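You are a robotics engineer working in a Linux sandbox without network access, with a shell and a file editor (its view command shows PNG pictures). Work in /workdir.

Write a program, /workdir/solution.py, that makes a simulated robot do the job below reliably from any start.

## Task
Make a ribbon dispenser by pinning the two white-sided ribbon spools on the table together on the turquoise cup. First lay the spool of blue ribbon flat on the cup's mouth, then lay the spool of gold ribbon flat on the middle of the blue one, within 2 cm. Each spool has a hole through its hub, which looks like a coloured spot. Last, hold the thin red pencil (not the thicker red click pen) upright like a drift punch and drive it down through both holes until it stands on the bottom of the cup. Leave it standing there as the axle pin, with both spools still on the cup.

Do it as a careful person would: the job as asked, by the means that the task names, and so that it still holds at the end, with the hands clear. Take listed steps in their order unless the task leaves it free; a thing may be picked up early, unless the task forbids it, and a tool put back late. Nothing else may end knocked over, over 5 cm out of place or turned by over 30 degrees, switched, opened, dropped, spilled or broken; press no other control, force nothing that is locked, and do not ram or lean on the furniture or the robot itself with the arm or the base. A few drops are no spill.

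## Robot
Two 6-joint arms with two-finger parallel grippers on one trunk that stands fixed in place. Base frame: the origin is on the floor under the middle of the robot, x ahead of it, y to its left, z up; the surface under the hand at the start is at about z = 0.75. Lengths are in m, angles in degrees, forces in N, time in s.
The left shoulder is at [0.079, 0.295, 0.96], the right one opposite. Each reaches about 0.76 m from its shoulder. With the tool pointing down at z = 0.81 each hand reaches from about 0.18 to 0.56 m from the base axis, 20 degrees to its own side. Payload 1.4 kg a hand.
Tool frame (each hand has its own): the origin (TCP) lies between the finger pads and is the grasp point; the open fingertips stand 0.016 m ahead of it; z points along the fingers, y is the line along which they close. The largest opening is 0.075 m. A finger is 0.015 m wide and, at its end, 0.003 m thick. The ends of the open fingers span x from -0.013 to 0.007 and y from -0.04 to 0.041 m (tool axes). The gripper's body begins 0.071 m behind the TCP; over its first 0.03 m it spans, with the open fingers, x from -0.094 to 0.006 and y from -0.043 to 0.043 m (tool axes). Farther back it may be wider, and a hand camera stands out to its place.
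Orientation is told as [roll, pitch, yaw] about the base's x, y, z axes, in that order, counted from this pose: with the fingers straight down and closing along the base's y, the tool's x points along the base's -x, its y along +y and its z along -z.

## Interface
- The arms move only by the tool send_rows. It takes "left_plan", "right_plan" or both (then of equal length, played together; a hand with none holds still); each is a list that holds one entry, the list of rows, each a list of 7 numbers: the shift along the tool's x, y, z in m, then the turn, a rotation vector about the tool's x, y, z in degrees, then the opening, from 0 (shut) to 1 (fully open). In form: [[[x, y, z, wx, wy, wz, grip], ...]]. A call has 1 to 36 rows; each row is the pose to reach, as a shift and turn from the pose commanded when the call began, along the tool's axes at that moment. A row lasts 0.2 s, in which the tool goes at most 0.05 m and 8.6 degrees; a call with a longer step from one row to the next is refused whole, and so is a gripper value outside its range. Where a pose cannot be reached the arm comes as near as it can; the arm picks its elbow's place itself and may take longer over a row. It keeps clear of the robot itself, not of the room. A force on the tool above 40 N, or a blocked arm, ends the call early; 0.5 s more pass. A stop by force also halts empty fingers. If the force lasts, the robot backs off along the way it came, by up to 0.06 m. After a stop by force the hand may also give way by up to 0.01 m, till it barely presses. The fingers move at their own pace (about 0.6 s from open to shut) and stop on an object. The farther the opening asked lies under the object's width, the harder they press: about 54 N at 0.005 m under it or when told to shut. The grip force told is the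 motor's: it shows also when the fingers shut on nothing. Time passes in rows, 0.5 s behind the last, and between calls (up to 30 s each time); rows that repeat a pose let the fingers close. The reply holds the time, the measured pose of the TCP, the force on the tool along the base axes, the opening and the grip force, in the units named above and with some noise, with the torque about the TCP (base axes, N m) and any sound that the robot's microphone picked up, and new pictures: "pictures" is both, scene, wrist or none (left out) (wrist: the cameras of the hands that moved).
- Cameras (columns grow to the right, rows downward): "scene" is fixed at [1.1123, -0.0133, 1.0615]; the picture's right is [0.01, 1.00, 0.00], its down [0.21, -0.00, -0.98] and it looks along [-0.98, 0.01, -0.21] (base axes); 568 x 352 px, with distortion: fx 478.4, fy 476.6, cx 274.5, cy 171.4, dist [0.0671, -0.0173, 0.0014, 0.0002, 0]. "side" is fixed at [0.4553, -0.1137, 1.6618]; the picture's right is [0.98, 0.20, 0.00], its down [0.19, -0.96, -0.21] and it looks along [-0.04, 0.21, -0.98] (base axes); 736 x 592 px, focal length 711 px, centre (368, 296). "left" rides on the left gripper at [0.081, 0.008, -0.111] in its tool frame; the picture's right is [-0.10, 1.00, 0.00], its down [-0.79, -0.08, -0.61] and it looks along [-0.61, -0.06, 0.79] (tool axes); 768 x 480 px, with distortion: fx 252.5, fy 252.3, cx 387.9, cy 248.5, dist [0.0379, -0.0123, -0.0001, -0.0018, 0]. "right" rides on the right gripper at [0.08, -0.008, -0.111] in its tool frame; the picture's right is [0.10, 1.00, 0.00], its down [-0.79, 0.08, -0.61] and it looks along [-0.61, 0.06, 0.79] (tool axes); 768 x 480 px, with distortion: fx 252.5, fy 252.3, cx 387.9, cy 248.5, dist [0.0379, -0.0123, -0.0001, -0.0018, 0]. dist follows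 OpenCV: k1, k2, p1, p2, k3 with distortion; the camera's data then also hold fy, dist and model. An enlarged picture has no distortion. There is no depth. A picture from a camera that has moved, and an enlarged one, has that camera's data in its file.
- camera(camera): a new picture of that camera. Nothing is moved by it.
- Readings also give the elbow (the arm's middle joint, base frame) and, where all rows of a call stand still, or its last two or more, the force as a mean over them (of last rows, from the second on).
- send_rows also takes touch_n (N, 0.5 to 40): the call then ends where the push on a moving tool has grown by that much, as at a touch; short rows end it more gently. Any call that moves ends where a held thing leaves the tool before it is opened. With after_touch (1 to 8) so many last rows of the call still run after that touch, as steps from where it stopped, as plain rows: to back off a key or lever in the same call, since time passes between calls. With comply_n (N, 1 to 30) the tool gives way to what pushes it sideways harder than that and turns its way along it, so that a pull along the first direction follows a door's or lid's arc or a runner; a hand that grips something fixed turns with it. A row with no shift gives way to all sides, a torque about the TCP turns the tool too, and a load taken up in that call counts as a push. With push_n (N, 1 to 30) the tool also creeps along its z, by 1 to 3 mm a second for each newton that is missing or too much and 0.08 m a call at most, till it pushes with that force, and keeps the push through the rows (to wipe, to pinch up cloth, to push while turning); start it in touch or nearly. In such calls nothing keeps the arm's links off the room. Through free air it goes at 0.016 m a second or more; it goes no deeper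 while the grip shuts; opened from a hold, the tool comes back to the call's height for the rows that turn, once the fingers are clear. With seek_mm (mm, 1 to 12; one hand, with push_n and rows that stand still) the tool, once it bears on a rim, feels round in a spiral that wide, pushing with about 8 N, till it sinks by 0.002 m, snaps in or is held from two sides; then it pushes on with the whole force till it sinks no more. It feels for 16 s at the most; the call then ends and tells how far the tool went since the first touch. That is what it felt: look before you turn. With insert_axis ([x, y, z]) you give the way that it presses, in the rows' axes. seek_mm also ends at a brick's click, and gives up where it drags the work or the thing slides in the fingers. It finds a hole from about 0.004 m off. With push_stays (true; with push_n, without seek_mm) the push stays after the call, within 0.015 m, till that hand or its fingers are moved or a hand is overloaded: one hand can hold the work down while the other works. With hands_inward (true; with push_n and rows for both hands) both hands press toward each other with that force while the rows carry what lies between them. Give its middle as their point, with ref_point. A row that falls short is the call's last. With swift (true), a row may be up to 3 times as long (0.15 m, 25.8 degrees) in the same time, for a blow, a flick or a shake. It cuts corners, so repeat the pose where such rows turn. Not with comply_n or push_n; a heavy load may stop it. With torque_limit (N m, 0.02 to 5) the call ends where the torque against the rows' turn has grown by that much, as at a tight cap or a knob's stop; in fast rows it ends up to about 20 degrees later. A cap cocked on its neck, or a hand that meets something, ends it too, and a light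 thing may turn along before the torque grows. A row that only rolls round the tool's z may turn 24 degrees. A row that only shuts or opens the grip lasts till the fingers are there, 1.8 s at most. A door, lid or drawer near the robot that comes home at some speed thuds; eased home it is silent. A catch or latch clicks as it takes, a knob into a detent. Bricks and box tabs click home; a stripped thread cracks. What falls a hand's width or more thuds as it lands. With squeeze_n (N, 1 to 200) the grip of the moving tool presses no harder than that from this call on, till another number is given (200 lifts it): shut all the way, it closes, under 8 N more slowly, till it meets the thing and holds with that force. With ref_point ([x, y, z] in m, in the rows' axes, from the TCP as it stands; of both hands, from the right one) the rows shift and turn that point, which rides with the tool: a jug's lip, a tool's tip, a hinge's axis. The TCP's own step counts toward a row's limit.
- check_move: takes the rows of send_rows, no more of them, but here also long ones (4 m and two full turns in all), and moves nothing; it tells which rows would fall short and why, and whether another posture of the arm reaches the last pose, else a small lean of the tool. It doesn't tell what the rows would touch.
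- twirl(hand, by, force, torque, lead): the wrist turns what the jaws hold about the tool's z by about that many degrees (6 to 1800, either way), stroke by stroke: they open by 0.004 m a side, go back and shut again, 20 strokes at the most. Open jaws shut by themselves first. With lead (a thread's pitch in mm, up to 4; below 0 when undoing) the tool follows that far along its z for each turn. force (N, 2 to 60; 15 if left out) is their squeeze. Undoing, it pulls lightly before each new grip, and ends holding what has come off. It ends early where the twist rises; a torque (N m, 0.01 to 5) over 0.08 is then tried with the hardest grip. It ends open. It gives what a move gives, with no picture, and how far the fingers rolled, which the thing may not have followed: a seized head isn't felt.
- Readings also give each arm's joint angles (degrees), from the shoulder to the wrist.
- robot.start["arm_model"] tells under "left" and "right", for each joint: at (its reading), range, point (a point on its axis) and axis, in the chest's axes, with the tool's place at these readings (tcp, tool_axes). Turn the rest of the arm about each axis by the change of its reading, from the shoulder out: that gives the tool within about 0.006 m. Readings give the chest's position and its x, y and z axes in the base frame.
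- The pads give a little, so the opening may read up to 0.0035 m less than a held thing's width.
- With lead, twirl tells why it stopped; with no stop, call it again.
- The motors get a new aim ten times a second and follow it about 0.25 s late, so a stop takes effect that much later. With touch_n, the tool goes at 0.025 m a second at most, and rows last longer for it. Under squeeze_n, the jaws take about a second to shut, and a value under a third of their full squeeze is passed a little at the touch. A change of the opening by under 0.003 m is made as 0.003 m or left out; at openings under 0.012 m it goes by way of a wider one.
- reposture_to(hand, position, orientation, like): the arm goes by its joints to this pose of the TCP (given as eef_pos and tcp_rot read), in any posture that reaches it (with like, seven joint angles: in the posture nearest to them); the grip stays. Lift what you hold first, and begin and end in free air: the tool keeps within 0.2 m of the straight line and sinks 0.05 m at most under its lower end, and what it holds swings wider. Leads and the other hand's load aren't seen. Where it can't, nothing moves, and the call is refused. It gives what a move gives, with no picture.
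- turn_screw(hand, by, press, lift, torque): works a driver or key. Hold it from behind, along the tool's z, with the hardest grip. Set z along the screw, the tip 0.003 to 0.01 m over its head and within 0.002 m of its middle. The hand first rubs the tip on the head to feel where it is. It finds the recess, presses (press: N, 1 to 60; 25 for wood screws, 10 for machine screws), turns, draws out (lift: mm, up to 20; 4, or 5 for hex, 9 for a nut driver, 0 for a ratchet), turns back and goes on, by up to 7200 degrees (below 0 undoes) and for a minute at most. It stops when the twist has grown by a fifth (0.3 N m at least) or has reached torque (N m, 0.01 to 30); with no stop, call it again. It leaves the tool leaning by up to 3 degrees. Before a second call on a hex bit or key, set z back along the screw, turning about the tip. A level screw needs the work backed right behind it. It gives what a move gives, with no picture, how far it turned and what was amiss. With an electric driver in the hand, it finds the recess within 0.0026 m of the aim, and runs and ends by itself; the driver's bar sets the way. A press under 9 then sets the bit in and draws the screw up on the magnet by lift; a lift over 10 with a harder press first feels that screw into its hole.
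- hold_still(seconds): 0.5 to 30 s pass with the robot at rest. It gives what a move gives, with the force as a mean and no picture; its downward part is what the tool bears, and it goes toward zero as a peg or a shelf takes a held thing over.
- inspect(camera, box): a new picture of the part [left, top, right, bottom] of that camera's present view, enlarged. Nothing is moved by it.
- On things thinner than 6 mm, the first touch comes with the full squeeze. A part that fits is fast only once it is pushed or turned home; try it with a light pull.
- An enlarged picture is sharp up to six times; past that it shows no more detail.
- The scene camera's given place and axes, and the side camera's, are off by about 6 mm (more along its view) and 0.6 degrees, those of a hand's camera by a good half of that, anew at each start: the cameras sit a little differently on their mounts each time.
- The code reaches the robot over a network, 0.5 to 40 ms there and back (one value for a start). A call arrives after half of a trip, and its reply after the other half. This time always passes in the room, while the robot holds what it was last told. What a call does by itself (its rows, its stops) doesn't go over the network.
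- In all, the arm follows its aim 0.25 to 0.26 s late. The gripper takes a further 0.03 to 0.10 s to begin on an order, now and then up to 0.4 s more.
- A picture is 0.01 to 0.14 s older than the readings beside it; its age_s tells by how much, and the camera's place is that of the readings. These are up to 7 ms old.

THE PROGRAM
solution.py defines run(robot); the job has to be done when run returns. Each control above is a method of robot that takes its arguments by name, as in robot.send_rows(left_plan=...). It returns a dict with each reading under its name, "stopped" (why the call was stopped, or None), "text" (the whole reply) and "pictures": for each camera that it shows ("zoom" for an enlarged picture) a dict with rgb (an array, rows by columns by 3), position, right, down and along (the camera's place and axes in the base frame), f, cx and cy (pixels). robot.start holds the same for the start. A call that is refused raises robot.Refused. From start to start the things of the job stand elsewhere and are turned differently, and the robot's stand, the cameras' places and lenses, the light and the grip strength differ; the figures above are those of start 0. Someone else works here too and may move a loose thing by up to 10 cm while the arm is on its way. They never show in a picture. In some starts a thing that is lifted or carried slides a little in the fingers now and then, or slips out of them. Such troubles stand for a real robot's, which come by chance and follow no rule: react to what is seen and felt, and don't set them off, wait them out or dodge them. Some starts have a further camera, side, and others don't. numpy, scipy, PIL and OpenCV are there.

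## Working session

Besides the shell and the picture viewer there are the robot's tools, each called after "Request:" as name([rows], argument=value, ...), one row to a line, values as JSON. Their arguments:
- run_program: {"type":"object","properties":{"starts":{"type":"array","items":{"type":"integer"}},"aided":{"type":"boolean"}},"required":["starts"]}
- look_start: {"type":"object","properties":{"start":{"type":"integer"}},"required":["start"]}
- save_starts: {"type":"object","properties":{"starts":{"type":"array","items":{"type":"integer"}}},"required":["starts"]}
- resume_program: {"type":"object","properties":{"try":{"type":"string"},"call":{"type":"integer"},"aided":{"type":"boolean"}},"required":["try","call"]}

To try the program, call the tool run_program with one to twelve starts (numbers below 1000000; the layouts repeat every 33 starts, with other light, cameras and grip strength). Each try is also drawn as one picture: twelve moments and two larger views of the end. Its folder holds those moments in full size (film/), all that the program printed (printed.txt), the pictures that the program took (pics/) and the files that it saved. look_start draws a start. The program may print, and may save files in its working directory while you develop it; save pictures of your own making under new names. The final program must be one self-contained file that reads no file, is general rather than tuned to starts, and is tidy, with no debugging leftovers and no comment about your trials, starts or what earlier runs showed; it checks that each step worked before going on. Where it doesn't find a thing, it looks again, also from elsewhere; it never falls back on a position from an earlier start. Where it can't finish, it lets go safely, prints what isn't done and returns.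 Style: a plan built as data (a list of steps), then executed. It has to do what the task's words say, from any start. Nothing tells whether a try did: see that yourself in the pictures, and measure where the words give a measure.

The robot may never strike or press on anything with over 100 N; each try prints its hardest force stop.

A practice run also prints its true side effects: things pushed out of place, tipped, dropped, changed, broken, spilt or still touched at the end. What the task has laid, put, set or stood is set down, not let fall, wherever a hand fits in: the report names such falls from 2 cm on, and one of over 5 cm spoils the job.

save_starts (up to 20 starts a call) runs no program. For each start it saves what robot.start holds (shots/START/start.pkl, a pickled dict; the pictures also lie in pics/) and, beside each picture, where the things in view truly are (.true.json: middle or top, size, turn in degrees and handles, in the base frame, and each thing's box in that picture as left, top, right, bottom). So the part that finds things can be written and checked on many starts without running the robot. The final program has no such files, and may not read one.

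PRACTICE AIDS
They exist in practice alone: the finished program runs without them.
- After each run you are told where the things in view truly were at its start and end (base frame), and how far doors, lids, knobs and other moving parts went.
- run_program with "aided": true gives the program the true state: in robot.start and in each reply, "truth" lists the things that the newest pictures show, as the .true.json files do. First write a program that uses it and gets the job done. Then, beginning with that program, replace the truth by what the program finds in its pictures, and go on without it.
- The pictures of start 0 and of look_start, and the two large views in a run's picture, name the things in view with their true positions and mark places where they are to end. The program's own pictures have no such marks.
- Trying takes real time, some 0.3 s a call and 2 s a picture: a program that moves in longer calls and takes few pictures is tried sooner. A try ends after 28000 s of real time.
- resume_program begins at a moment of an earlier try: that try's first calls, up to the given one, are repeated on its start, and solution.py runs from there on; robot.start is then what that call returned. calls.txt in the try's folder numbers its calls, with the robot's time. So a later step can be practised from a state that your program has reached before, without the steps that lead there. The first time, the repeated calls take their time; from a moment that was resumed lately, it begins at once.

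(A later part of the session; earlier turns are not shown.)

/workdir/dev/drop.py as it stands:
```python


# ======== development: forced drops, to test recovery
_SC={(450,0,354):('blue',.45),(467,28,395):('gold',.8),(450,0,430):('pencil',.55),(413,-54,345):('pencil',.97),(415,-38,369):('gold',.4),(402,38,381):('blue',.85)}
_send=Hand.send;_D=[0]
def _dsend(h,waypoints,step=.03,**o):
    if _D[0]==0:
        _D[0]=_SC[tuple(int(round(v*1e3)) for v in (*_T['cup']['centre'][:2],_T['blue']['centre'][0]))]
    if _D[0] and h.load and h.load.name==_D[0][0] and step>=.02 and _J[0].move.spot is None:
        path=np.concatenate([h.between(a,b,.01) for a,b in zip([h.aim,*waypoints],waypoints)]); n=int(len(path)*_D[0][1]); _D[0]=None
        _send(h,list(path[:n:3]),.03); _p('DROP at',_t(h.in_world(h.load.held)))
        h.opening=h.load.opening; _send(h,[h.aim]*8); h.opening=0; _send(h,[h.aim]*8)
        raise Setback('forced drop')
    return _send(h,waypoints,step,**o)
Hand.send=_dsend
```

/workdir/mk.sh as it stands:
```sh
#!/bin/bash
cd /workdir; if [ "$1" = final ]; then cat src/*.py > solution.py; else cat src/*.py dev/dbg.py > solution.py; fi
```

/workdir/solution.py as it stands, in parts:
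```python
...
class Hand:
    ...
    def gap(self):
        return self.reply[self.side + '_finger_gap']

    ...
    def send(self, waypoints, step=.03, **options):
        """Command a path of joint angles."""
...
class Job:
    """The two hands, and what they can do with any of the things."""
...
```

Request:
run_program(starts=[68,70,71,72,74,75], aided=true)

```text
start 68: the program ran to its end; ended at 708 s after 329 calls; force stops 1, the hardest at 40 N; side effects: ribbon blue broken; picture: runs/023_start68/film.png
truly, at the start (base frame, m): blue ribbon spool middle [0.354, 0.016, 0.768], turned 89.0 degrees; brush water cup middle [0.45, 0.0, 0.799], turned -90.0 degrees; gold ribbon spool middle [0.543, 0.125, 0.768], turned -146.0 degrees; pencil middle [0.451, -0.12, 0.76], turned -90.0 degrees; water cup top [0.45, 0.0, 0.76], turned -90.0 degrees; purple tasselled tag middle [0.41, 0.305, 0.832], turned -90.0 degrees; blue album back cover middle [0.457, 0.268, 0.814], turned to 0.0 degrees (shut 0.0, open 120.0); pocket album page middle [0.411, 0.3, 0.807], turned to 0.0 degrees (shut 0.0, open 120.0); pale blue album page middle [0.444, 0.297, 0.813], turned to 0.0 degrees (shut 0.0, open 120.0); winter mini album middle [0.416, 0.333, 0.821], turned -90.0 degrees; teal album cover middle [0.38, 0.342, 0.818], turned to -0.0 degrees (shut 0.0, open 150.0); lilac vellum scrap middle [0.336, 0.293, 0.756], its own corners [[0.315, 0.313, 0.756], [0.329, 0.284, 0.756], [0.355, 0.267, 0.756], [0.344, 0.307, 0.756]], 100% lying open; silver yarn wrap middle [0.48, 0.339, 0.86], turned to 0.0 degrees (shut 0.0, open 170.0); thick yarn strands middle [0.461, 0.345, 0.848], turned to -0.0 degrees (shut 0.0, open 170.0); long yarn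 tassel middle [0.481, 0.333, 0.83], turned to -0.0 degrees (shut 0.0, open 190.0); upper yarn knot middle [0.49, 0.356, 0.86], turned to 0.0 degrees (shut 0.0, open 190.0)
truly, at the end (base frame, m): blue ribbon spool middle [0.369, 0.155, 0.768], turned -166.0 degrees; brush water cup middle [0.45, 0.0, 0.799], turned -90.0 degrees; gold ribbon spool middle [0.543, 0.125, 0.768], turned -146.0 degrees; pencil middle [0.451, -0.12, 0.76], turned -90.0 degrees; water cup top [0.45, 0.0, 0.76], turned -90.0 degrees; teal album cover middle [0.38, 0.342, 0.818], turned to -0.0 degrees (shut 0.0, open 150.0); thick yarn strands middle [0.461, 0.345, 0.848], turned to -0.0 degrees (shut 0.0, open 170.0); purple tasselled tag middle [0.41, 0.305, 0.832], turned -90.0 degrees; winter mini album middle [0.416, 0.333, 0.821], turned -90.0 degrees; silver yarn wrap middle [0.48, 0.339, 0.86], turned to 0.0 degrees (shut 0.0, open 170.0); upper yarn knot middle [0.49, 0.356, 0.86], turned to 0.0 degrees (shut 0.0, open 190.0); round album tag middle [0.406, 0.379, 0.802], turned to 0.0 degrees (shut 0.0, open 150.0); pocket album page middle [0.411, 0.3, 0.807], turned to 0.0 degrees (shut 0.0, open 120.0); pale blue album page middle [0.444, 0.297, 0.813], turned to 0.0 degrees (shut 0.0, open 120.0); long yarn tassel middle [0.481, 0.333, 0.83], turned to -0.0 degrees (shut 0.0, open 190.0); blue album back cover middle [0.457, 0.268, 0.814], turned to 0.0 degrees (shut 0.0, open 120.0)
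truly, parts that move: blue album back cover turns from 0 (shut) to 120 (open) degrees: 0 at the start, 0 to 0 on the way, 0 at the end; pocket album page turns from 0 (shut) to 120 (open) degrees: 0 at the start, 0 to 0 on the way, 0 at the end; pale blue album page turns from 0 (shut) to 120 (open) degrees: 0 at the start, 0 to 0 on the way, 0 at the end; teal album cover turns from 0 (shut) to 150 (open) degrees: -0 at the start, -0 to -0 on the way, -0 at the end; silver yarn wrap turns from 0 (shut) to 170 (open) degrees: 0 at the start, 0 to 0 on the way, 0 at the end; thick yarn strands turns from 0 (shut) to 170 (open) degrees: -0 at the start, -0 to -0 on the way, -0 at the end; long yarn tassel turns from 0 (shut) to 190 (open) degrees: -0 at the start, -0 to -0 on the way, -0 at the end; upper yarn knot turns from 0 (shut) to 190 (open) degrees: 0 at the start, 0 to 0 on the way, 0 at the end
forced drop
the blue is not in the left hand
looking again for: blue
looking again for: blue
the blue is not where it should be
the blue is not where it should be
things about the blue are not as they were
stopped in row 4 (right hand): the force on the tool passed its limit at 40 N (the readings are from after the stop); the commanded pose is now the measured one
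the left hand is held back
Not done: lay the blue spool on the cup
Not done: lay the gold spool on the blue one
Not done: drive the pencil down through both hubs

start 70: the program ran to its end; ended at 754 s after 420 calls; force stops 1, the hardest at 40 N; side effects: ribbon gold broken; picture: runs/023_start70/film.png
truly, at the start (base frame, m): blue ribbon spool middle [0.395, 0.171, 0.768], turned 102.0 degrees; brush water cup middle [0.467, 0.028, 0.799], turned -76.0 degrees; gold ribbon spool middle [0.61, 0.128, 0.768], turned 56.0 degrees; pencil middle [0.501, -0.12, 0.76], turned -90.0 degrees; water cup top [0.467, 0.028, 0.76], turned -76.0 degrees; purple tasselled tag middle [0.46, 0.305, 0.832], turned -90.0 degrees; teal album cover middle [0.43, 0.342, 0.818], turned to -0.0 degrees (shut 0.0, open 150.0); lilac vellum scrap middle [0.386, 0.293, 0.756], its own corners [[0.365, 0.313, 0.756], [0.379, 0.284, 0.756], [0.405, 0.267, 0.756], [0.394, 0.307, 0.756]], 100% lying open; pocket album page middle [0.461, 0.3, 0.807], turned to 0.0 degrees (shut 0.0, open 120.0); winter mini album middle [0.466, 0.333, 0.821], turned -90.0 degrees; blue album back cover middle [0.507, 0.268, 0.814], turned to 0.0 degrees (shut 0.0, open 120.0); pale blue album page middle [0.494, 0.297, 0.813], turned to 0.0 degrees (shut 0.0, open 120.0); thick yarn strands middle [0.511, 0.345, 0.848], turned to -0.0 degrees (shut 0.0, open 170.0); silver yarn wrap middle [0.53, 0.339, 0.86], turned to 0.0 degrees (shut 0.0, open 170.0); round album tag middle [0.456, 0.379, 0.802], turned to 0.0 degrees (shut 0.0, open 150.0); long yarn tassel middle [0.531, 0.333, 0.83], turned to -0.0 degrees (shut 0.0, open 190.0)
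truly, at the end (base frame, m): blue ribbon spool middle [0.468, 0.028, 0.853], turned 69.0 degrees; brush water cup middle [0.467, 0.028, 0.799], turned -76.0 degrees; gold ribbon spool middle [0.674, 0.126, 0.768], turned 55.0 degrees; pencil middle [0.501, -0.12, 0.76], turned -90.0 degrees; water cup top [0.467, 0.028, 0.76], turned -76.0 degrees; teal album cover middle [0.43, 0.342, 0.818], turned to -0.0 degrees (shut 0.0, open 150.0); purple tasselled tag middle [0.46, 0.305, 0.832], turned -90.0 degrees; winter mini album middle [0.466, 0.333, 0.821], turned -90.0 degrees; thick yarn strands middle [0.511, 0.345, 0.848], turned to -0.0 degrees (shut 0.0, open 170.0); round album tag middle [0.456, 0.379, 0.802], turned to 0.0 degrees (shut 0.0, open 150.0); silver yarn wrap middle [0.53, 0.339, 0.86], turned to 0.0 degrees (shut 0.0, open 170.0); pocket album page middle [0.461, 0.3, 0.807], turned to 0.0 degrees (shut 0.0, open 120.0); upper yarn knot middle [0.54, 0.356, 0.86], turned to 0.0 degrees (shut 0.0, open 190.0); pale blue album page middle [0.494, 0.297, 0.813], turned to 0.0 degrees (shut 0.0, open 120.0); lilac vellum scrap middle [0.386, 0.293, 0.756], its own corners [[0.365, 0.313, 0.756], [0.379, 0.284, 0.756], [0.405, 0.267, 0.756], [0.394, 0.307, 0.756]], 100% lying open; long yarn tassel middle [0.531, 0.333, 0.83], turned to -0.0 degrees (shut 0.0, open 190.0)
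truly, parts that move: teal album cover turns from 0 (shut) to 150 (open) degrees: -0 at the start, -0 to -0 on the way, -0 at the end; pocket album page turns from 0 (shut) to 120 (open) degrees: 0 at the start, 0 to 0 on the way, 0 at the end; blue album back cover turns from 0 (shut) to 120 (open) degrees: 0 at the start, 0 to 0 on the way, 0 at the end; pale blue album page turns from 0 (shut) to 120 (open) degrees: 0 at the start, 0 to 0 on the way, 0 at the end; thick yarn strands turns from 0 (shut) to 170 (open) degrees: -0 at the start, -0 to -0 on the way, -0 at the end; silver yarn wrap turns from 0 (shut) to 170 (open) degrees: 0 at the start, 0 to 0 on the way, 0 at the end; round album tag turns from 0 (shut) to 150 (open) degrees: 0 at the start, 0 to 0 on the way, 0 at the end; long yarn tassel turns from 0 (shut) to 190 (open) degrees: -0 at the start, -0 to -0 on the way, -0 at the end
things about the gold are not as they were
forced drop
looking again for: gold
things about the gold are not as they were
the gold is not where it should be
things about the gold are not as they were
the gold is not where it should be
things about the gold are not as they were
the gold spool does not come between the fingers
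things about the gold are not as they were
stopped in row 8 (left hand): the force on the tool passed its limit at 40 N (the readings are from after the stop); the commanded pose is now the measured one
things about the gold are not as they were
the gold spool does not come between the fingers
Not done: lay the gold spool on the blue one
Not done: drive the pencil down through both hubs

start 71: the program ran to its end; ended at 358 s after 219 calls; force stops 0; side effects: none; picture: runs/023_start71/film.png
truly, at the start (base frame, m): blue ribbon spool middle [0.43, 0.151, 0.768], turned -131.0 degrees; brush water cup middle [0.45, 0.0, 0.799], turned -90.0 degrees; gold ribbon spool middle [0.566, 0.031, 0.768], turned 90.0 degrees; pencil middle [0.451, -0.12, 0.76], turned -90.0 degrees; water cup top [0.45, 0.0, 0.76], turned -90.0 degrees; teal album cover middle [0.38, 0.342, 0.818], turned to -0.0 degrees (shut 0.0, open 150.0); round album tag middle [0.406, 0.379, 0.802], turned to 0.0 degrees (shut 0.0, open 150.0); wide lace tail middle [0.377, 0.434, 0.765], its own corners [[0.39, 0.395, 0.775], [0.329, 0.452, 0.754], [0.369, 0.48, 0.75], [0.415, 0.409, 0.775]], 88% lying open; winter mini album middle [0.416, 0.333, 0.821], turned -90.0 degrees; thick yarn strands middle [0.461, 0.345, 0.848], turned to -0.0 degrees (shut 0.0, open 170.0); purple tasselled tag middle [0.41, 0.305, 0.832], turned -90.0 degrees; silver yarn wrap middle [0.48, 0.339, 0.86], turned to 0.0 degrees (shut 0.0, open 170.0); upper yarn knot middle [0.49, 0.356, 0.86], turned to 0.0 degrees (shut 0.0, open 190.0); pocket album page middle [0.411, 0.3, 0.807], turned to 0.0 degrees (shut 0.0, open 120.0); lilac vellum scrap middle [0.336, 0.293, 0.756], its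 own corners [[0.315, 0.313, 0.756], [0.329, 0.284, 0.756], [0.355, 0.267, 0.756], [0.344, 0.307, 0.756]], 100% lying open; long yarn tassel middle [0.481, 0.333, 0.83], turned to -0.0 degrees (shut 0.0, open 190.0)
truly, at the end (base frame, m): blue ribbon spool middle [0.451, -0.001, 0.853], turned -103.0 degrees; brush water cup middle [0.45, 0.0, 0.799], turned -90.0 degrees; gold ribbon spool middle [0.449, 0.0, 0.877], turned 119.0 degrees; pencil middle [0.451, 0.005, 0.846], turned -78.0 degrees; water cup top [0.45, 0.0, 0.76], turned -90.0 degrees; teal album cover middle [0.38, 0.342, 0.818], turned to -0.0 degrees (shut 0.0, open 150.0); thick yarn strands middle [0.461, 0.345, 0.848], turned to -0.0 degrees (shut 0.0, open 170.0); silver yarn wrap middle [0.48, 0.339, 0.86], turned to 0.0 degrees (shut 0.0, open 170.0); purple tasselled tag middle [0.41, 0.305, 0.832], turned -90.0 degrees; winter mini album middle [0.416, 0.333, 0.821], turned -90.0 degrees; upper yarn knot middle [0.49, 0.356, 0.86], turned to 0.0 degrees (shut 0.0, open 190.0); round album tag middle [0.406, 0.379, 0.802], turned to 0.0 degrees (shut 0.0, open 150.0); pocket album page middle [0.411, 0.3, 0.807], turned to 0.0 degrees (shut 0.0, open 120.0); long yarn tassel middle [0.481, 0.333, 0.83], turned to -0.0 degrees (shut 0.0, open 190.0); pale blue album page middle [0.444, 0.297, 0.813], turned to 0.0 degrees (shut 0.0, open 120.0); blue album back cover middle [0.457, 0.268, 0.814], turned to 0.0 degrees (shut 0.0, open 120.0)
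truly, parts that move: teal album cover turns from 0 (shut) to 150 (open) degrees: -0 at the start, -0 to -0 on the way, -0 at the end; round album tag turns from 0 (shut) to 150 (open) degrees: 0 at the start, 0 to 0 on the way, 0 at the end; thick yarn strands turns from 0 (shut) to 170 (open) degrees: -0 at the start, -0 to -0 on the way, -0 at the end; silver yarn wrap turns from 0 (shut) to 170 (open) degrees: 0 at the start, 0 to 0 on the way, 0 at the end; upper yarn knot turns from 0 (shut) to 190 (open) degrees: 0 at the start, 0 to 0 on the way, 0 at the end; pocket album page turns from 0 (shut) to 120 (open) degrees: 0 at the start, 0 to 0 on the way, 0 at the end; long yarn tassel turns from 0 (shut) to 190 (open) degrees: -0 at the start, -0 to -0 on the way, -0 at the end; pale blue album page turns from 0 (shut) to 120 (open) degrees: 0 at the start, 0 to 0 on the way, 0 at the end
forced drop

start 72: the program ran to its end; ended at 313 s after 193 calls; force stops 0; side effects: none; picture: runs/023_start72/film.png
truly, at the start (base frame, m): blue ribbon spool middle [0.345, 0.09, 0.768], turned 150.0 degrees; brush water cup middle [0.413, -0.054, 0.799], turned 29.0 degrees; gold ribbon spool middle [0.554, 0.124, 0.768], turned 26.0 degrees; pencil middle [0.501, -0.12, 0.76], turned -90.0 degrees; water cup top [0.413, -0.054, 0.76], turned 29.0 degrees; purple tasselled tag middle [0.46, 0.305, 0.832], turned -90.0 degrees; lilac vellum scrap middle [0.386, 0.293, 0.756], its own corners [[0.365, 0.313, 0.756], [0.379, 0.284, 0.756], [0.405, 0.267, 0.756], [0.394, 0.307, 0.756]], 100% lying open; pocket album page middle [0.461, 0.3, 0.807], turned to 0.0 degrees (shut 0.0, open 120.0); teal album cover middle [0.43, 0.342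, 0.818], turned to -0.0 degrees (shut 0.0, open 150.0); winter mini album middle [0.466, 0.333, 0.821], turned -90.0 degrees; blue album back cover middle [0.507, 0.268, 0.814], turned to 0.0 degrees (shut 0.0, open 120.0); pale blue album page middle [0.494, 0.297, 0.813], turned to 0.0 degrees (shut 0.0, open 120.0); thick yarn strands middle [0.511, 0.345, 0.848], turned to -0.0 degrees (shut 0.0, open 170.0); silver yarn wrap middle [0.53, 0.339, 0.86], turned to 0.0 degrees (shut 0.0, open 170.0); round album tag middle [0.456, 0.379, 0.802], turned to 0.0 degrees (shut 0.0, open 150.0); long yarn tassel middle [0.531, 0.333, 0.83], turned to -0.0 degrees (shut 0.0, open 190.0)
truly, at the end (base frame, m): blue ribbon spool middle [0.416, -0.053, 0.853], turned 119.0 degrees; brush water cup middle [0.413, -0.054, 0.799], turned 29.0 degrees; gold ribbon spool middle [0.416, -0.054, 0.877], turned -34.0 degrees; pencil middle [0.413, -0.051, 0.846], turned -25.0 degrees; water cup top [0.413, -0.054, 0.76], turned 29.0 degrees; teal album cover middle [0.43, 0.342, 0.818], turned to -0.0 degrees (shut 0.0, open 150.0); purple tasselled tag middle [0.46, 0.305, 0.832], turned -90.0 degrees; winter mini album middle [0.466, 0.333, 0.821], turned -90.0 degrees; thick yarn strands middle [0.511, 0.345, 0.848], turned to -0.0 degrees (shut 0.0, open 170.0); round album tag middle [0.456, 0.379, 0.802], turned to 0.0 degrees (shut 0.0, open 150.0); silver yarn wrap middle [0.53, 0.339, 0.86], turned to 0.0 degrees (shut 0.0, open 170.0); pocket album page middle [0.461, 0.3, 0.807], turned to 0.0 degrees (shut 0.0, open 120.0); upper yarn knot middle [0.54, 0.356, 0.86], turned to 0.0 degrees (shut 0.0, open 190.0); pale blue album page middle [0.494, 0.297, 0.813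], turned to 0.0 degrees (shut 0.0, open 120.0); long yarn tassel middle [0.531, 0.333, 0.83], turned to -0.0 degrees (shut 0.0, open 190.0); lilac vellum scrap middle [0.386, 0.293, 0.756], its own corners [[0.365, 0.313, 0.756], [0.379, 0.284, 0.756], [0.405, 0.267, 0.756], [0.394, 0.307, 0.756]], 100% lying open
truly, parts that move: pocket album page turns from 0 (shut) to 120 (open) degrees: 0 at the start, 0 to 0 on the way, 0 at the end; teal album cover turns from 0 (shut) to 150 (open) degrees: -0 at the start, -0 to -0 on the way, -0 at the end; blue album back cover turns from 0 (shut) to 120 (open) degrees: 0 at the start, 0 to 0 on the way, 0 at the end; pale blue album page turns from 0 (shut) to 120 (open) degrees: 0 at the start, 0 to 0 on the way, 0 at the end; thick yarn strands turns from 0 (shut) to 170 (open) degrees: -0 at the start, -0 to -0 on the way, -0 at the end; silver yarn wrap turns from 0 (shut) to 170 (open) degrees: 0 at the start, 0 to 0 on the way, 0 at the end; round album tag turns from 0 (shut) to 150 (open) degrees: 0 at the start, 0 to 0 on the way, 0 at the end; long yarn tassel turns from 0 (shut) to 190 (open) degrees: -0 at the start, -0 to -0 on the way, -0 at the end
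forced drop

start 74: the program ran to its end; ended at 375 s after 251 calls; force stops 0; side effects: none; picture: runs/023_start74/film.png
truly, at the start (base frame, m): blue ribbon spool middle [0.369, 0.059, 0.768], turned -19.0 degrees; brush water cup middle [0.415, -0.038, 0.799], turned -90.0 degrees; gold ribbon spool middle [0.607, 0.028, 0.768], turned 91.0 degrees; pencil middle [0.501, -0.12, 0.76], turned -90.0 degrees; water cup top [0.415, -0.038, 0.76], turned -90.0 degrees; purple tasselled tag middle [0.46, 0.305, 0.832], turned -90.0 degrees; lilac vellum scrap middle [0.386, 0.293, 0.756], its own corners [[0.365, 0.313, 0.756], [0.379, 0.284, 0.756], [0.405, 0.267, 0.756], [0.394, 0.307, 0.756]], 100% lying open; pocket album page middle [0.461, 0.3, 0.807], turned to 0.0 degrees (shut 0.0, open 120.0); teal album cover middle [0.43, 0.342, 0.818], turned to -0.0 degrees (shut 0.0, open 150.0); winter mini album middle [0.466, 0.333, 0.821], turned -90.0 degrees; blue album back cover middle [0.507, 0.268, 0.814], turned to 0.0 degrees (shut 0.0, open 120.0); pale blue album page middle [0.494, 0.297, 0.813], turned to 0.0 degrees (shut 0.0, open 120.0); thick yarn strands middle [0.511, 0.345, 0.848], turned to -0.0 degrees (shut 0.0, open 170.0); silver yarn wrap middle [0.53, 0.339, 0.86], turned to 0.0 degrees (shut 0.0, open 170.0); long yarn tassel middle [0.531, 0.333, 0.83], turned to -0.0 degrees (shut 0.0, open 190.0); round album tag middle [0.456, 0.379, 0.802], turned to 0.0 degrees (shut 0.0, open 150.0)
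truly, at the end (base frame, m): blue ribbon spool middle [0.414, -0.039, 0.853], turned 13.0 degrees; brush water cup middle [0.415, -0.038, 0.799], turned -90.0 degrees; gold ribbon spool middle [0.415, -0.04, 0.877], turned 146.0 degrees; pencil middle [0.412, -0.043, 0.846], turned 33.0 degrees; water cup top [0.415, -0.038, 0.76], turned -90.0 degrees; teal album cover middle [0.43, 0.342, 0.818], turned to -0.0 degrees (shut 0.0, open 150.0); purple tasselled tag middle [0.46, 0.305, 0.832], turned -90.0 degrees; winter mini album middle [0.466, 0.333, 0.821], turned -90.0 degrees; thick yarn strands middle [0.511, 0.345, 0.848], turned to -0.0 degrees (shut 0.0, open 170.0); pocket album page middle [0.461, 0.3, 0.807], turned to 0.0 degrees (shut 0.0, open 120.0); round album tag middle [0.456, 0.379, 0.802], turned to 0.0 degrees (shut 0.0, open 150.0); silver yarn wrap middle [0.53, 0.339, 0.86], turned to 0.0 degrees (shut 0.0, open 170.0); upper yarn knot middle [0.54, 0.356, 0.86], turned to 0.0 degrees (shut 0.0, open 190.0); pale blue album page middle [0.494, 0.297, 0.813], turned to 0.0 degrees (shut 0.0, open 120.0); long yarn tassel middle [0.531, 0.333, 0.83], turned to -0.0 degrees (shut 0.0, open 190.0); lilac vellum scrap middle [0.386, 0.293, 0.756], its own corners [[0.365, 0.313, 0.756], [0.379, 0.284, 0.756], [0.405, 0.267, 0.756], [0.394, 0.307, 0.756]], 100% lying open
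truly, parts that move: pocket album page turns from 0 (shut) to 120 (open) degrees: 0 at the start, 0 to 0 on the way, 0 at the end; teal album cover turns from 0 (shut) to 150 (open) degrees: -0 at the start, -0 to -0 on the way, -0 at the end; blue album back cover turns from 0 (shut) to 120 (open) degrees: 0 at the start, 0 to 0 on the way, 0 at the end; pale blue album page turns from 0 (shut) to 120 (open) degrees: 0 at the start, 0 to 0 on the way, 0 at the end; thick yarn strands turns from 0 (shut) to 170 (open) degrees: -0 at the start, -0 to -0 on the way, -0 at the end; silver yarn wrap turns from 0 (shut) to 170 (open) degrees: 0 at the start, 0 to 0 on the way, 0 at the end; long yarn tassel turns from 0 (shut) to 190 (open) degrees: -0 at the start, -0 to -0 on the way, -0 at the end; round album tag turns from 0 (shut) to 150 (open) degrees: 0 at the start, 0 to 0 on the way, 0 at the end
forced drop
the gold spool does not come between the fingers
things about the gold are not as they were
looking again for: blue

start 75: the program ran to its end; ended at 1082 s after 506 calls; force stops 2, the hardest at 44 N; side effects: ribbon blue broken; picture: runs/023_start75/film.png
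truly, at the start (base frame, m): blue ribbon spool middle [0.381, 0.14, 0.768], turned 178.0 degrees; brush water cup middle [0.402, 0.038, 0.799], turned 127.0 degrees; gold ribbon spool middle [0.569, 0.192, 0.768], turned -164.0 degrees; pencil middle [0.501, -0.07, 0.76], turned -90.0 degrees; water cup top [0.402, 0.038, 0.76], turned 127.0 degrees; purple tasselled tag middle [0.46, 0.355, 0.832], turned -90.0 degrees; pocket album page middle [0.461, 0.35, 0.807], turned to 0.0 degrees (shut 0.0, open 120.0); blue album back cover middle [0.507, 0.318, 0.814], turned to 0.0 degrees (shut 0.0, open 120.0); winter mini album middle [0.466, 0.383, 0.821], turned -90.0 degrees; lilac vellum scrap middle [0.386, 0.343, 0.756], its own corners [[0.365, 0.363, 0.756], [0.379, 0.334, 0.756], [0.405, 0.317, 0.756], [0.394, 0.357, 0.756]], 100% lying open; teal album cover middle [0.43, 0.392, 0.818], turned to -0.0 degrees (shut 0.0, open 150.0); pale blue album page middle [0.494, 0.347, 0.813], turned to 0.0 degrees (shut 0.0, open 120.0); thick yarn strands middle [0.511, 0.395, 0.848], turned to -0.0 degrees (shut 0.0, open 170.0); silver yarn wrap middle [0.53, 0.389, 0.86], turned to 0.0 degrees (shut 0.0, open 170.0); long yarn tassel middle [0.531, 0.383, 0.83], turned to -0.0 degrees (shut 0.0, open 190.0); round album tag middle [0.456, 0.429, 0.802], turned to 0.0 degrees (shut 0.0, open 150.0)
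truly, at the end (base frame, m): blue ribbon spool middle [0.388, 0.156, 0.768], turned -159.0 degrees; brush water cup middle [0.402, 0.038, 0.799], turned 127.0 degrees; gold ribbon spool middle [0.569, 0.192, 0.768], turned -164.0 degrees; pencil middle [0.501, -0.07, 0.76], turned -90.0 degrees; water cup top [0.402, 0.038, 0.76], turned 127.0 degrees; teal album cover middle [0.43, 0.392, 0.818], turned to -0.0 degrees (shut 0.0, open 150.0); purple tasselled tag middle [0.46, 0.355, 0.832], turned -90.0 degrees; winter mini album middle [0.466, 0.383, 0.821], turned -90.0 degrees; pocket album page middle [0.461, 0.35, 0.807], turned to 0.0 degrees (shut 0.0, open 120.0); thick yarn strands middle [0.511, 0.395, 0.848], turned to -0.0 degrees (shut 0.0, open 170.0); silver yarn wrap middle [0.53, 0.389, 0.86], turned to 0.0 degrees (shut 0.0, open 170.0); round album tag middle [0.456, 0.429, 0.802], turned to 0.0 degrees (shut 0.0, open 150.0); pale blue album page middle [0.494, 0.347, 0.813], turned to 0.0 degrees (shut 0.0, open 120.0); upper yarn knot middle [0.54, 0.406, 0.86], turned to 0.0 degrees (shut 0.0, open 190.0); blue album back cover middle [0.507, 0.318, 0.814], turned to 0.0 degrees (shut 0.0, open 120.0); long yarn tassel middle [0.531, 0.383, 0.83], turned to -0.0 degrees (shut 0.0, open 190.0)
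truly, parts that move: pocket album page turns from 0 (shut) to 120 (open) degrees: 0 at the start, 0 to 0 on the way, 0 at the end; blue album back cover turns from 0 (shut) to 120 (open) degrees: 0 at the start, 0 to 0 on the way, 0 at the end; teal album cover turns from 0 (shut) to 150 (open) degrees: -0 at the start, -0 to -0 on the way, -0 at the end; pale blue album page turns from 0 (shut) to 120 (open) degrees: 0 at the start, 0 to 0 on the way, 0 at the end; thick yarn strands turns from 0 (shut) to 170 (open) degrees: -0 at the start, -0 to -0 on the way, -0 at the end; silver yarn wrap turns from 0 (shut) to 170 (open) degrees: 0 at the start, 0 to 0 on the way, 0 at the end; long yarn tassel turns from 0 (shut) to 190 (open) degrees: -0 at the start, -0 to -0 on the way, -0 at the end; round album tag turns from 0 (shut) to 150 (open) degrees: 0 at the start, 0 to 0 on the way, 0 at the end
forced drop
stopped in row 6 (left hand): the force on the tool passed its limit at 43 N (the readings are from after the stop); the commanded pose is now the measured one
looking again for: blue
looking again for: blue, gold
looking again for: blue
the blue is not where it should be
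looking again for: blue
looking again for: blue
the blue is not where it should be
looking again for: blue
the blue is not where it should be
things about the blue are not as they were
things about the blue are not as they were
stopped in row 6 (left hand): the force on the tool passed its limit at 44 N (the readings are from after the stop); the commanded pose is now the measured one
Not done: lay the blue spool on the cup
Not done: lay the gold spool on the blue one
Not done: drive the pencil down through both hubs
```

```bash
cd /workdir && ./mk.sh; for s in 68 70; do echo == $s; sed -n '/DROP/,$p' runs/023_start$s/trace.txt | grep -v "settle\|travel" | head -22 | cut -c1-200; done
```

```text
== 68
  48.3 #30 DROP at [362.4   6.8 780.9] tilt [0.  0.1] q0.84
  53.4 #32 close_on raised Setback('forced drop')
  63.5 #36 look right gold[551,120,780] blue[362,7,781] cup[456,-4,841] pencil[456,-42,760]  off [-0.2 -0.1 -0.3  1.3 -3.5 -0.1]
  73.0 #39 measure left blue HELD [380.4 151.9 811.7] tilt [ 1.7 -1. ] q0.45 tool [-10.4  -1.4   2. ] gap 0.0551 TRUE blue [370,155,798] y-166 t1
  73.0 #40 !! MOVED blue [370,155,798] [369,155,768]
  82.8 #43 look right gold[551,120,780] blue[362,7,781] cup[456,-5,841] pencil[455,-42,760] unsure blue gold off [-0.2 -0.1 -0.2  1.2 -3.4 -0.1]
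  82.8 #43   missing blue
  87.0 #45 look right gold[551,119,780] blue[362,7,781] cup[454,-7,842] pencil[455,-42,760] unsure blue off [-0.3 -0.1 -0.4  1.6 -3.5  0.1]
  90.6 #47 look right gold[553,119,780] blue[362,7,781] cup[456,-7,841] pencil[455,-42,760] unsure blue off [-0.2 -0.1 -0.4  1.7 -3.7 -0.2]
  97.5 #50 look left cup[454,-4,841] pencil[455,-42,760] gold[546,122,780] blue[374,152,780] unsure blue off [-0.1 -0.4 -0.2 -1.6 -1.5 -2.9]
 101.8 #52 look left cup[456,-5,843] pencil[456,-44,760] gold[550,120,780] blue[374,152,780] unsure blue off [-0.3 -0.3 -0.3 -1.4 -1.3 -2.8]
 105.2 #54 look left cup[456,-7,841] pencil[456,-44,760] gold[549,120,780] blue[374,152,780] unsure blue off [-0.3 -0.4 -0.3 -1.4 -1.2 -2.7]
 113.0 #57 look right cup[455,-4,841] pencil[453,-41,760] gold[550,120,780] blue[374,152,780] unsure blue off [-0.2 -0.2 -0.4  1.7 -3.7 -0.4]
 117.5 #59 look right cup[455,-4,841] pencil[454,-48,760] gold[550,120,780] blue[374,152,780] unsure blue off [-0.2 -0.2 -0.4  1.7 -3.7 -0.4]
 122.7 #61 look right cup[453,-5,843] pencil[454,-48,760] gold[551,123,780] blue[374,152,780] unsure blue off [-0.2 -0.2 -0.4  1.9 -3.8 -0.3]
 122.7 #61   missing blue
 127.4 #63 look right cup[453,-5,843] pencil[454,-48,760] gold[551,123,780] blue[374,152,780] unsure blue off [-0.2 -0.2 -0.4  1.9 -3.8 -0.3]
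 134.8 #66 look left cup[456,-5,841] pencil[455,-43,760] gold[549,121,780] blue[377,150,780]  off [-0.3 -0.4 -0.3 -1.4 -1.3 -2.8]
 134.8 #66 MOVE blue 1.58 right lean 38 turn 0 take 50 spot None put 40.0
 147.0 #69 look right cup[454,-7,843] pencil[455,-43,760] gold[554,120,780] blue[377,150,780]  off [-0.5 -0.1 -0.4  1.9 -3.6 -0.1]
 147.0 #69   missing blue
 152.7 #72 look right cup[456,-7,841] pencil[455,-45,760] gold[551,116,780] blue[377,150,780] unsure blue off [-0.4 -0.1 -0.4  1.8 -3.5 -0.1]
== 70
 108.1 #70 DROP at [672.1 127.9 781.2] tilt [ 0.2 -0.1] q0.87
 112.8 #72 close_on raised Setback('forced drop')
 125.5 #77 look right cup[461,24,841] pencil[494,-38,760] gold[672,128,781] blue[463,24,865] unsure gold off [-0.1  0.2 -0.3  1.5 -0.4  2.6]
 129.5 #79 look right cup[464,26,841] pencil[497,-38,760] blue[466,26,865] gold[669,126,780] unsure gold off [ 0.   0.2 -0.2  1.4 -0.5  2.6]
 132.9 #81 look right cup[464,27,841] pencil[497,-38,760] blue[466,28,865] gold[670,126,780] unsure gold off [-0.   0.2 -0.3  1.5 -0.5  2.6]
 140.0 #84 look left cup[463,29,841] pencil[497,-38,760] blue[464,29,865] gold[717,103,738] unsure gold off [-0.1  0.2 -0.4  1.1  1.1 -0.2]
 144.2 #86 look left cup[465,29,842] pencil[499,-38,760] blue[467,29,866] gold[731,134,732] unsure gold off [-0.2  0.2 -0.4  1.2  1.2 -0.2]
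 147.8 #88 look left cup[465,28,841] pencil[499,-38,760] blue[467,29,865] gold[671,127,780] unsure gold off [-0.2  0.2 -0.4  1.2  1.2 -0.2]
 155.6 #91 look right cup[462,25,841] pencil[495,-223,760] blue[463,26,865] gold[666,121,780] unsure gold off [ 0.   0.2 -0.4  1.6 -0.5  2.6]
 159.9 #93 look right cup[462,25,841] pencil[495,-40,760] blue[463,26,865] gold[666,121,780] unsure gold off [ 0.   0.2 -0.4  1.6 -0.5  2.6]
 165.0 #95 look right cup[463,29,841] pencil[495,-40,760] blue[464,29,865] gold[668,128,780] unsure gold off [-0.   0.2 -0.4  1.7 -0.5  2.5]
 170.1 #97 look right cup[463,29,841] pencil[495,-40,760] blue[464,29,865] gold[674,126,780]  off [ 0.   0.2 -0.3  1.5 -0.4  2.4]
 170.1 #97 MOVE gold 1.28 left lean 38 turn 0 take -10 spot None put -30.0
 180.9 #100 look left cup[463,29,841] pencil[495,-40,760] blue[464,29,865] gold[674,126,780]  off [-0.2  0.2 -0.4  1.2  1.2 -0.2]
 180.9 #100   missing gold
 188.7 #104 look right cup[462,25,841] pencil[495,-37,760] blue[464,25,865] gold[674,126,780] unsure gold off [ 0.   0.2 -0.5  1.6 -0.5  2.4]
 192.5 #106 look right cup[464,27,841] pencil[497,-37,760] blue[466,27,865] gold[714,152,743] unsure gold off [ 0.1  0.2 -0.4  1.5 -0.5  2.4]
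 196.2 #108 look right cup[465,28,841] pencil[497,-37,760] blue[467,29,865] gold[671,126,780] unsure gold off [ 0.   0.2 -0.4  1.6 -0.6  2.4]
 203.2 #111 look left cup[463,30,841] pencil[497,-37,760] blue[464,30,865] gold[719,102,736] unsure gold off [-0.2  0.2 -0.4  1.1  1.1 -0.2]
 207.3 #113 look left cup[465,28,842] pencil[499,-38,760] blue[467,29,866] gold[731,134,731] unsure gold off [-0.2  0.2 -0.4  1.2  1.2 -0.2]
 210.8 #115 look left cup[465,29,841] pencil[499,-38,760] blue[467,29,865] gold[711,111,737] unsure gold off [-0.2  0.2 -0.4  1.2  1.2 -0.2]
 218.7 #118 look right cup[462,26,841] pencil[499,-38,760] blue[464,26,865] gold[711,111,737] unsure gold off [ 0.1  0.2 -0.5  1.7 -0.5  2.4]
```

View /workdir/runs/023_start68/film.png

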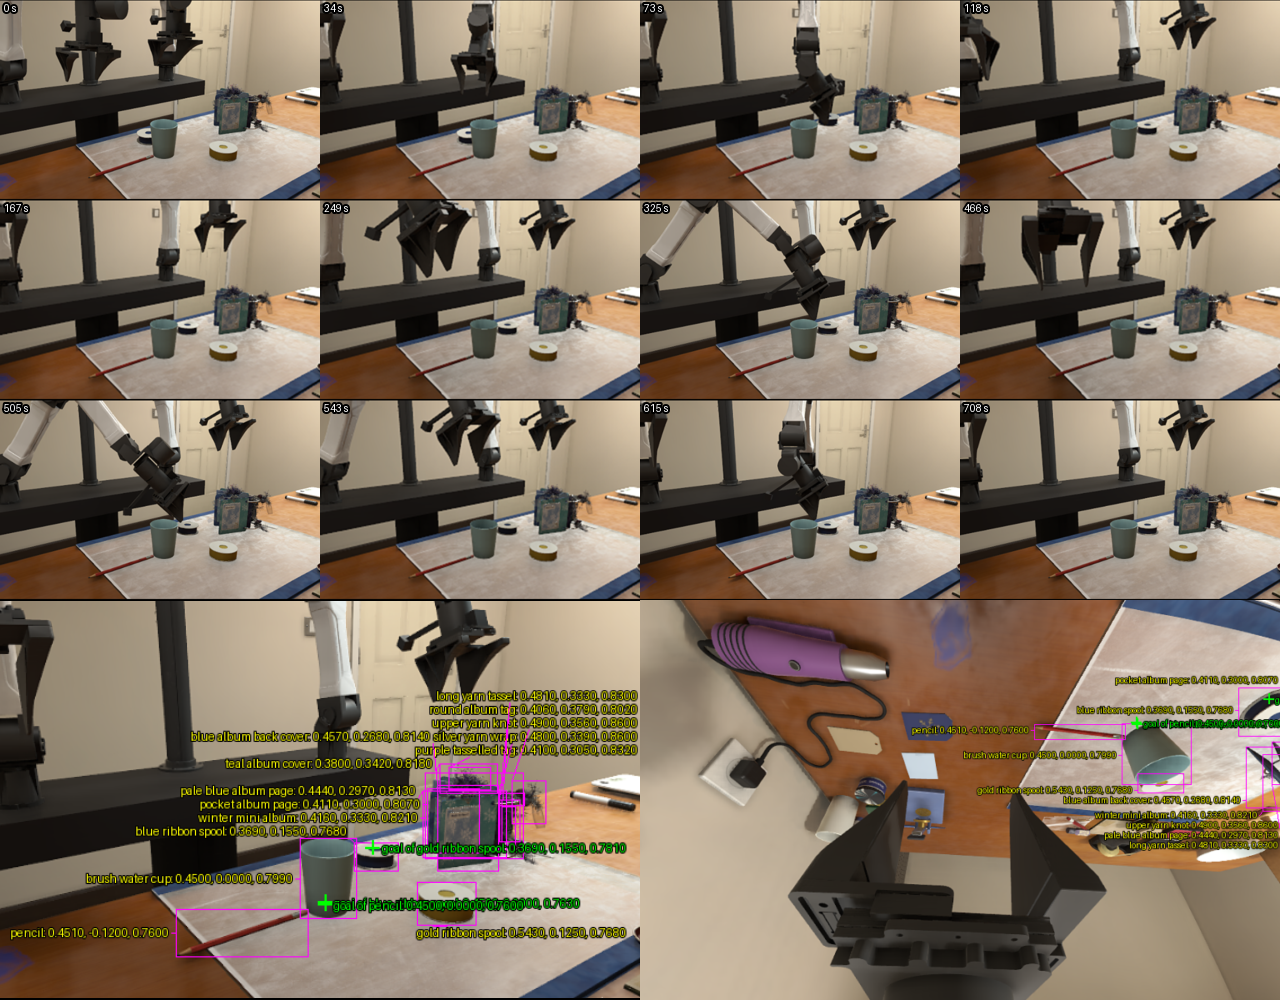

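```bash
cd /workdir && for s in 68 70 75; do echo == $s; grep -B5 "STOP\|held back" runs/023_start$s/trace.txt | grep -v raised | cut -c1-170; done | head -42; for n in blue gold; do echo $n; grep -h "closed $n" runs/01[4689]*/trace.txt runs/02[012]*/trace.txt | awk '{printf "%.1f/%.0f\n",$5*1000,$6}' | sort -n | tr '\n' ' '; echo; done; grep -h "closed\|DROP" runs/023_start74/trace.txt
```

```text
== 68
 520.1 #239 measure right blue [390.9 170.3 782. ] tilt [ 0.2 -1.2] q0.55 TRUE blue [369,155,768] y-166 t0
 522.2 #240   settle [388,167,777] err [-0.2  1.1 -0.3] 0.2
 522.2 #241 measure right blue [389.3 161.6 781.7] tilt [-0.1 -1.5] q0.49 TRUE blue [369,155,768] y-166 t0
 529.5 #246   settle [361,128,776] err [ 0.9 -0.3  0.2] 0.3
 529.5 #247 measure right blue [394.7 170.  782.3] tilt [ 0.  -1.3] q0.53 TRUE blue [369,155,768] y-166 t0
 529.5 #248 STOP stopped in row 4 (right hand): the force on the tool passed its limit at 40 N (the readings are from after the stop); the commanded pose is now the measu
--
 614.4 #284   settle [347,110,826] err [ 1.2 -0.7 -2.1] 0.3
 614.4 #285 look left cup[455,-8,843] pencil[456,-47,760] gold[558,117,778] blue[379,148,780]  off [-0.2  0.1 -0.9 -1.2 -1.8 -3.6]
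 614.4 #287 measure left blue [397.2 169.2 768.1] tilt [-1.4 -2.8] q0.49 TRUE blue [369,155,768] y-166 t0
 623.1 #292   settle [369,135,764] err [-0.8 -3.6  9.5] 0.9
 623.1 #293 measure left blue [394.2 165.1 774. ] tilt [-0.9 -2.1] q0.52 TRUE blue [369,155,768] y-166 t0
== 70
 566.9 #318 measure left gold [696.3 120.9 776.7] tilt [-2.7  0.1] q0.46 TRUE gold [674,126,768] y55 t0
 572.3 #321   settle [692,122,771] err [1.6 1.1 1.8] 0.6
 572.3 #322 measure left gold [682.9 125.1 779.2] tilt [-3.5  0.7] q0.43 TRUE gold [674,126,768] y55 t0
 580.0 #327   settle [639,133,774] err [-0.7  0.2 -1.5] 0.3
 580.0 #328 measure left gold [680.9 123.5 779.9] tilt [-1.7  0.8] q0.47 TRUE gold [674,126,768] y55 t0
 580.0 #329 STOP stopped in row 8 (left hand): the force on the tool passed its limit at 40 N (the readings are from after the stop); the commanded pose is now the measur
== 75
  93.6 #53   settle [372,175,802] err [-0.1  0.7 -0.7] 0.2
  93.6 #54 look left gold[581,195,779] cup[415,37,841] pencil[512,14,760] blue[412,150,774]  off [ 0.6 -0.3 -0.3 -0.6 -0.1  1.9]
  93.6 #56 measure left blue [411.4 150.6 774.3] tilt [-2.1  1.2] q0.54 TRUE blue [383,163,768] y-160 t0
 100.6 #61   settle [373,173,770] err [0.1 0.5 3.9] 0.2
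 100.6 #62 measure left blue [410.3 148.9 776. ] tilt [-1.4  0.6] q0.57 TRUE blue [383,163,768] y-160 t0
 100.6 #63 STOP stopped in row 6 (left hand): the force on the tool passed its limit at 43 N (the readings are from after the stop); the commanded pose is now the measure
--
 992.2 #462   settle [377,172,809] err [-1.7 -0.5 -1.4] 0.6
 992.2 #463 look left cup[414,42,842] pencil[514,12,760] gold[585,199,779] blue[418,146,772]  off [ 1.5 -0.3 -0.3 -0.4 -0.5  1.3]
 992.2 #465 measure left blue [417.6 146.6 772.3] tilt [-2.3  1.2] q0.46 TRUE blue [388,156,768] y-159 t0
 999.7 #470   settle [379,169,768] err [-0.3 -0.1  5.4] 0.3
 999.7 #471 measure left blue [416.2 146.7 775.8] tilt [-1.3  0.5] q0.56 TRUE blue [388,156,768] y-159 t0
 999.7 #472 STOP stopped in row 6 (left hand): the force on the tool passed its limit at 44 N (the readings are from after the stop); the commanded pose is now the measur
blue
64.3/27 64.3/28 64.5/29 64.7/28 65.0/28 65.2/26 65.2/28 65.7/26 66.5/26 66.7/26 66.7/30 67.0/27 67.3/26 67.5/26 67.6/27 67.7/26 67.7/26 67.7/27 67.8/27 67.9/26 67.9/26 68.0/28 68.3/27 68.4/26 68.4/26 68.4/26 68.6/28 68.6/28 68.7/27 68.7/27 68.8/26 68.8/26 68.8/26 68.8/27 68.8/29 68.8/29 68.9/28 68.9/30 69.1/26 69.2/27 69.2/28 69.5/26 69.6/26 
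gold
64.4/26 64.4/28 64.4/28 64.6/27 64.8/30 65.0/26 65.2/28 65.3/26 65.7/26 65.7/27 65.8/25 65.8/26 65.9/28 66.0/26 66.1/25 66.1/26 66.2/27 66.2/28 67.1/27 67.3/25 67.3/27 67.5/28 67.5/29 67.7/26 67.7/26 67.8/26 67.9/27 68.3/26 68.3/28 68.4/26 68.4/27 68.6/26 68.6/26 68.6/27 68.6/28 68.8/26 68.8/26 68.8/26 68.8/26 68.8/26 68.8/26 68.8/28 68.9/26 68.9/26 68.9/27 68.9/29 69.1/26 69.1/30 69.1/31 69.3/30 69.4/29 
  48.4 #31 closed blue 0.0683 28.0
  77.9 #56 DROP at [614.8  48.6 781.4] tilt [-0.3 -0.1] q0.85
 218.8 #135 closed gold 0.066 27.5
 264.6 #167 closed pencil 0.0063 37.8
 296.3 #185 closed pencil 0.0066 42.3
```

```bash
cd /workdir && grep -h "measure" runs/01[89]*/trace.txt runs/02[012]*/trace.txt | grep -v HELD | grep -E "measure (left|right) (blue|gold) \[[^]]* 7[0-9][0-9]\.?[0-9 ]*\]" | grep -o " q0\.[0-9]*" | sort | uniq -c | awk '{printf "%s:%s ",$2,$1}'; cat > dev/ramp.py <<'E'


# ======== development: how the spool answers the squeeze
class _End(BaseException): pass
def _close(job,hand,grip):
    hand.opening=0
    for n in (10,14,18,22,26,30,33,36,39,42,45,48,52,60):
        hand.send([hand.aim]*8,squeeze_n=n); print(n,hand.gap(),hand.reply[hand.side+'_grasp_force'],end=' | ')
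    raise _End()
Job.close_on=_close
_run2=run
def run(robot):
    try: _run2(robot)
    except _End: pass
E
./mk.sh; cat dev/ramp.py >> solution.py
```

```text
q0.66:1 q0.69:1 q0.72:1 q0.73:1 q0.74:3 q0.76:5 q0.77:4 q0.78:5 q0.79:11 q0.80:20 q0.81:13 q0.82:14 q0.83:17 q0.84:26 q0.85:29 q0.86:29 q0.87:19 q0.88:11 q0.89:6 q0.90:2 
```

Request:
run_program(starts=[67], aided=true)

```text
start 67: the program ran to its end; ended at 81 s after 42 calls; force stops 0; side effects: ribbon blue broken; ribbon blue is still touched; picture: runs/024_start67/film.png
truly, at the start (base frame, m): blue ribbon spool middle [0.317, 0.105, 0.768], turned 75.0 degrees; brush water cup middle [0.52, -0.04, 0.799], turned -58.0 degrees; gold ribbon spool middle [0.558, 0.143, 0.768], turned 7.0 degrees; pencil middle [0.451, -0.12, 0.76], turned -90.0 degrees; water cup top [0.52, -0.04, 0.76], turned -58.0 degrees; purple tasselled tag middle [0.41, 0.305, 0.832], turned -90.0 degrees; pocket album page middle [0.411, 0.3, 0.807], turned to 0.0 degrees (shut 0.0, open 120.0); blue album back cover middle [0.457, 0.268, 0.814], turned to 0.0 degrees (shut 0.0, open 120.0); winter mini album middle [0.416, 0.333, 0.821], turned -90.0 degrees; teal album cover middle [0.379, 0.342, 0.818], turned to -0.0 degrees (shut 0.0, open 150.0); lilac vellum scrap middle [0.336, 0.293, 0.756], its own corners [[0.315, 0.313, 0.756], [0.329, 0.284, 0.756], [0.355, 0.267, 0.756], [0.343, 0.307, 0.756]], 100% lying open; pale blue album page middle [0.444, 0.297, 0.813], turned to 0.0 degrees (shut 0.0, open 120.0); thick yarn strands middle [0.46, 0.345, 0.848], turned to -0.0 degrees (shut 0.0, open 170.0); silver yarn wrap middle [0.479, 0.339, 0.86], turned to 0.0 degrees (shut 0.0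, open 170.0); long yarn tassel middle [0.481, 0.333, 0.83], turned to -0.0 degrees (shut 0.0, open 190.0); round album tag middle [0.406, 0.379, 0.802], turned to 0.0 degrees (shut 0.0, open 150.0)
truly, at the end (base frame, m): blue ribbon spool middle [0.314, 0.105, 0.768], turned 74.0 degrees; brush water cup middle [0.52, -0.04, 0.799], turned -58.0 degrees; gold ribbon spool middle [0.558, 0.143, 0.768], turned 7.0 degrees; pencil middle [0.451, -0.12, 0.76], turned -90.0 degrees; water cup top [0.52, -0.04, 0.76], turned -58.0 degrees; lilac vellum scrap middle [0.336, 0.293, 0.756], its own corners [[0.315, 0.313, 0.756], [0.329, 0.284, 0.756], [0.355, 0.267, 0.756], [0.343, 0.307, 0.756]], 100% lying open; teal album cover middle [0.379, 0.342, 0.818], turned to -0.0 degrees (shut 0.0, open 150.0); thick yarn strands middle [0.46, 0.345, 0.848], turned to -0.0 degrees (shut 0.0, open 170.0); silver yarn wrap middle [0.479, 0.339, 0.86], turned to 0.0 degrees (shut 0.0, open 170.0); purple tasselled tag middle [0.41, 0.305, 0.832], turned -90.0 degrees; winter mini album middle [0.416, 0.333, 0.821], turned -90.0 degrees; upper yarn knot middle [0.49, 0.356, 0.86], turned to 0.0 degrees (shut 0.0, open 190.0); blue album back cover middle [0.457, 0.268, 0.814], turned to 0.0 degrees (shut 0.0, open 120.0); pocket album page middle [0.411, 0.3, 0.807], turned to 0.0 degrees (shut 0.0, open 120.0); round album tag middle [0.406, 0.379, 0.802], turned to 0.0 degrees (shut 0.0, open 150.0); long yarn tassel middle [0.481, 0.333, 0.83], turned to -0.0 degrees (shut 0.0, open 190.0)
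truly, parts that move: pocket album page turns from 0 (shut) to 120 (open) degrees: 0 at the start, 0 to 0 on the way, 0 at the end; blue album back cover turns from 0 (shut) to 120 (open) degrees: 0 at the start, 0 to 0 on the way, 0 at the end; teal album cover turns from 0 (shut) to 150 (open) degrees: -0 at the start, -0 to -0 on the way, -0 at the end; pale blue album page turns from 0 (shut) to 120 (open) degrees: 0 at the start, 0 to 0 on the way, 0 at the end; thick yarn strands turns from 0 (shut) to 170 (open) degrees: -0 at the start, -0 to -0 on the way, -0 at the end; silver yarn wrap turns from 0 (shut) to 170 (open) degrees: 0 at the start, 0 to 0 on the way, 0 at the end; long yarn tassel turns from 0 (shut) to 190 (open) degrees: -0 at the start, -0 to -0 on the way, -0 at the end; round album tag turns from 0 (shut) to 150 (open) degrees: 0 at the start, 0 to 0 on the way, 0 at the end
10 0.0706 7.8 | 14 0.0701 13.3 | 18 0.0698 14.2 | 22 0.0696 19.2 | 26 0.0692 24.6 | 30 0.069 29.7 | 33 0.069 29.6 | 36 0.0689 29.7 | 39 0.0689 29.5 | 42 0.0681 37.4 | 45 0.068 37.0 | 48 0.0639 42.6 | 52 0.0638 43.2 | 60 0.0638 42.4 |
```

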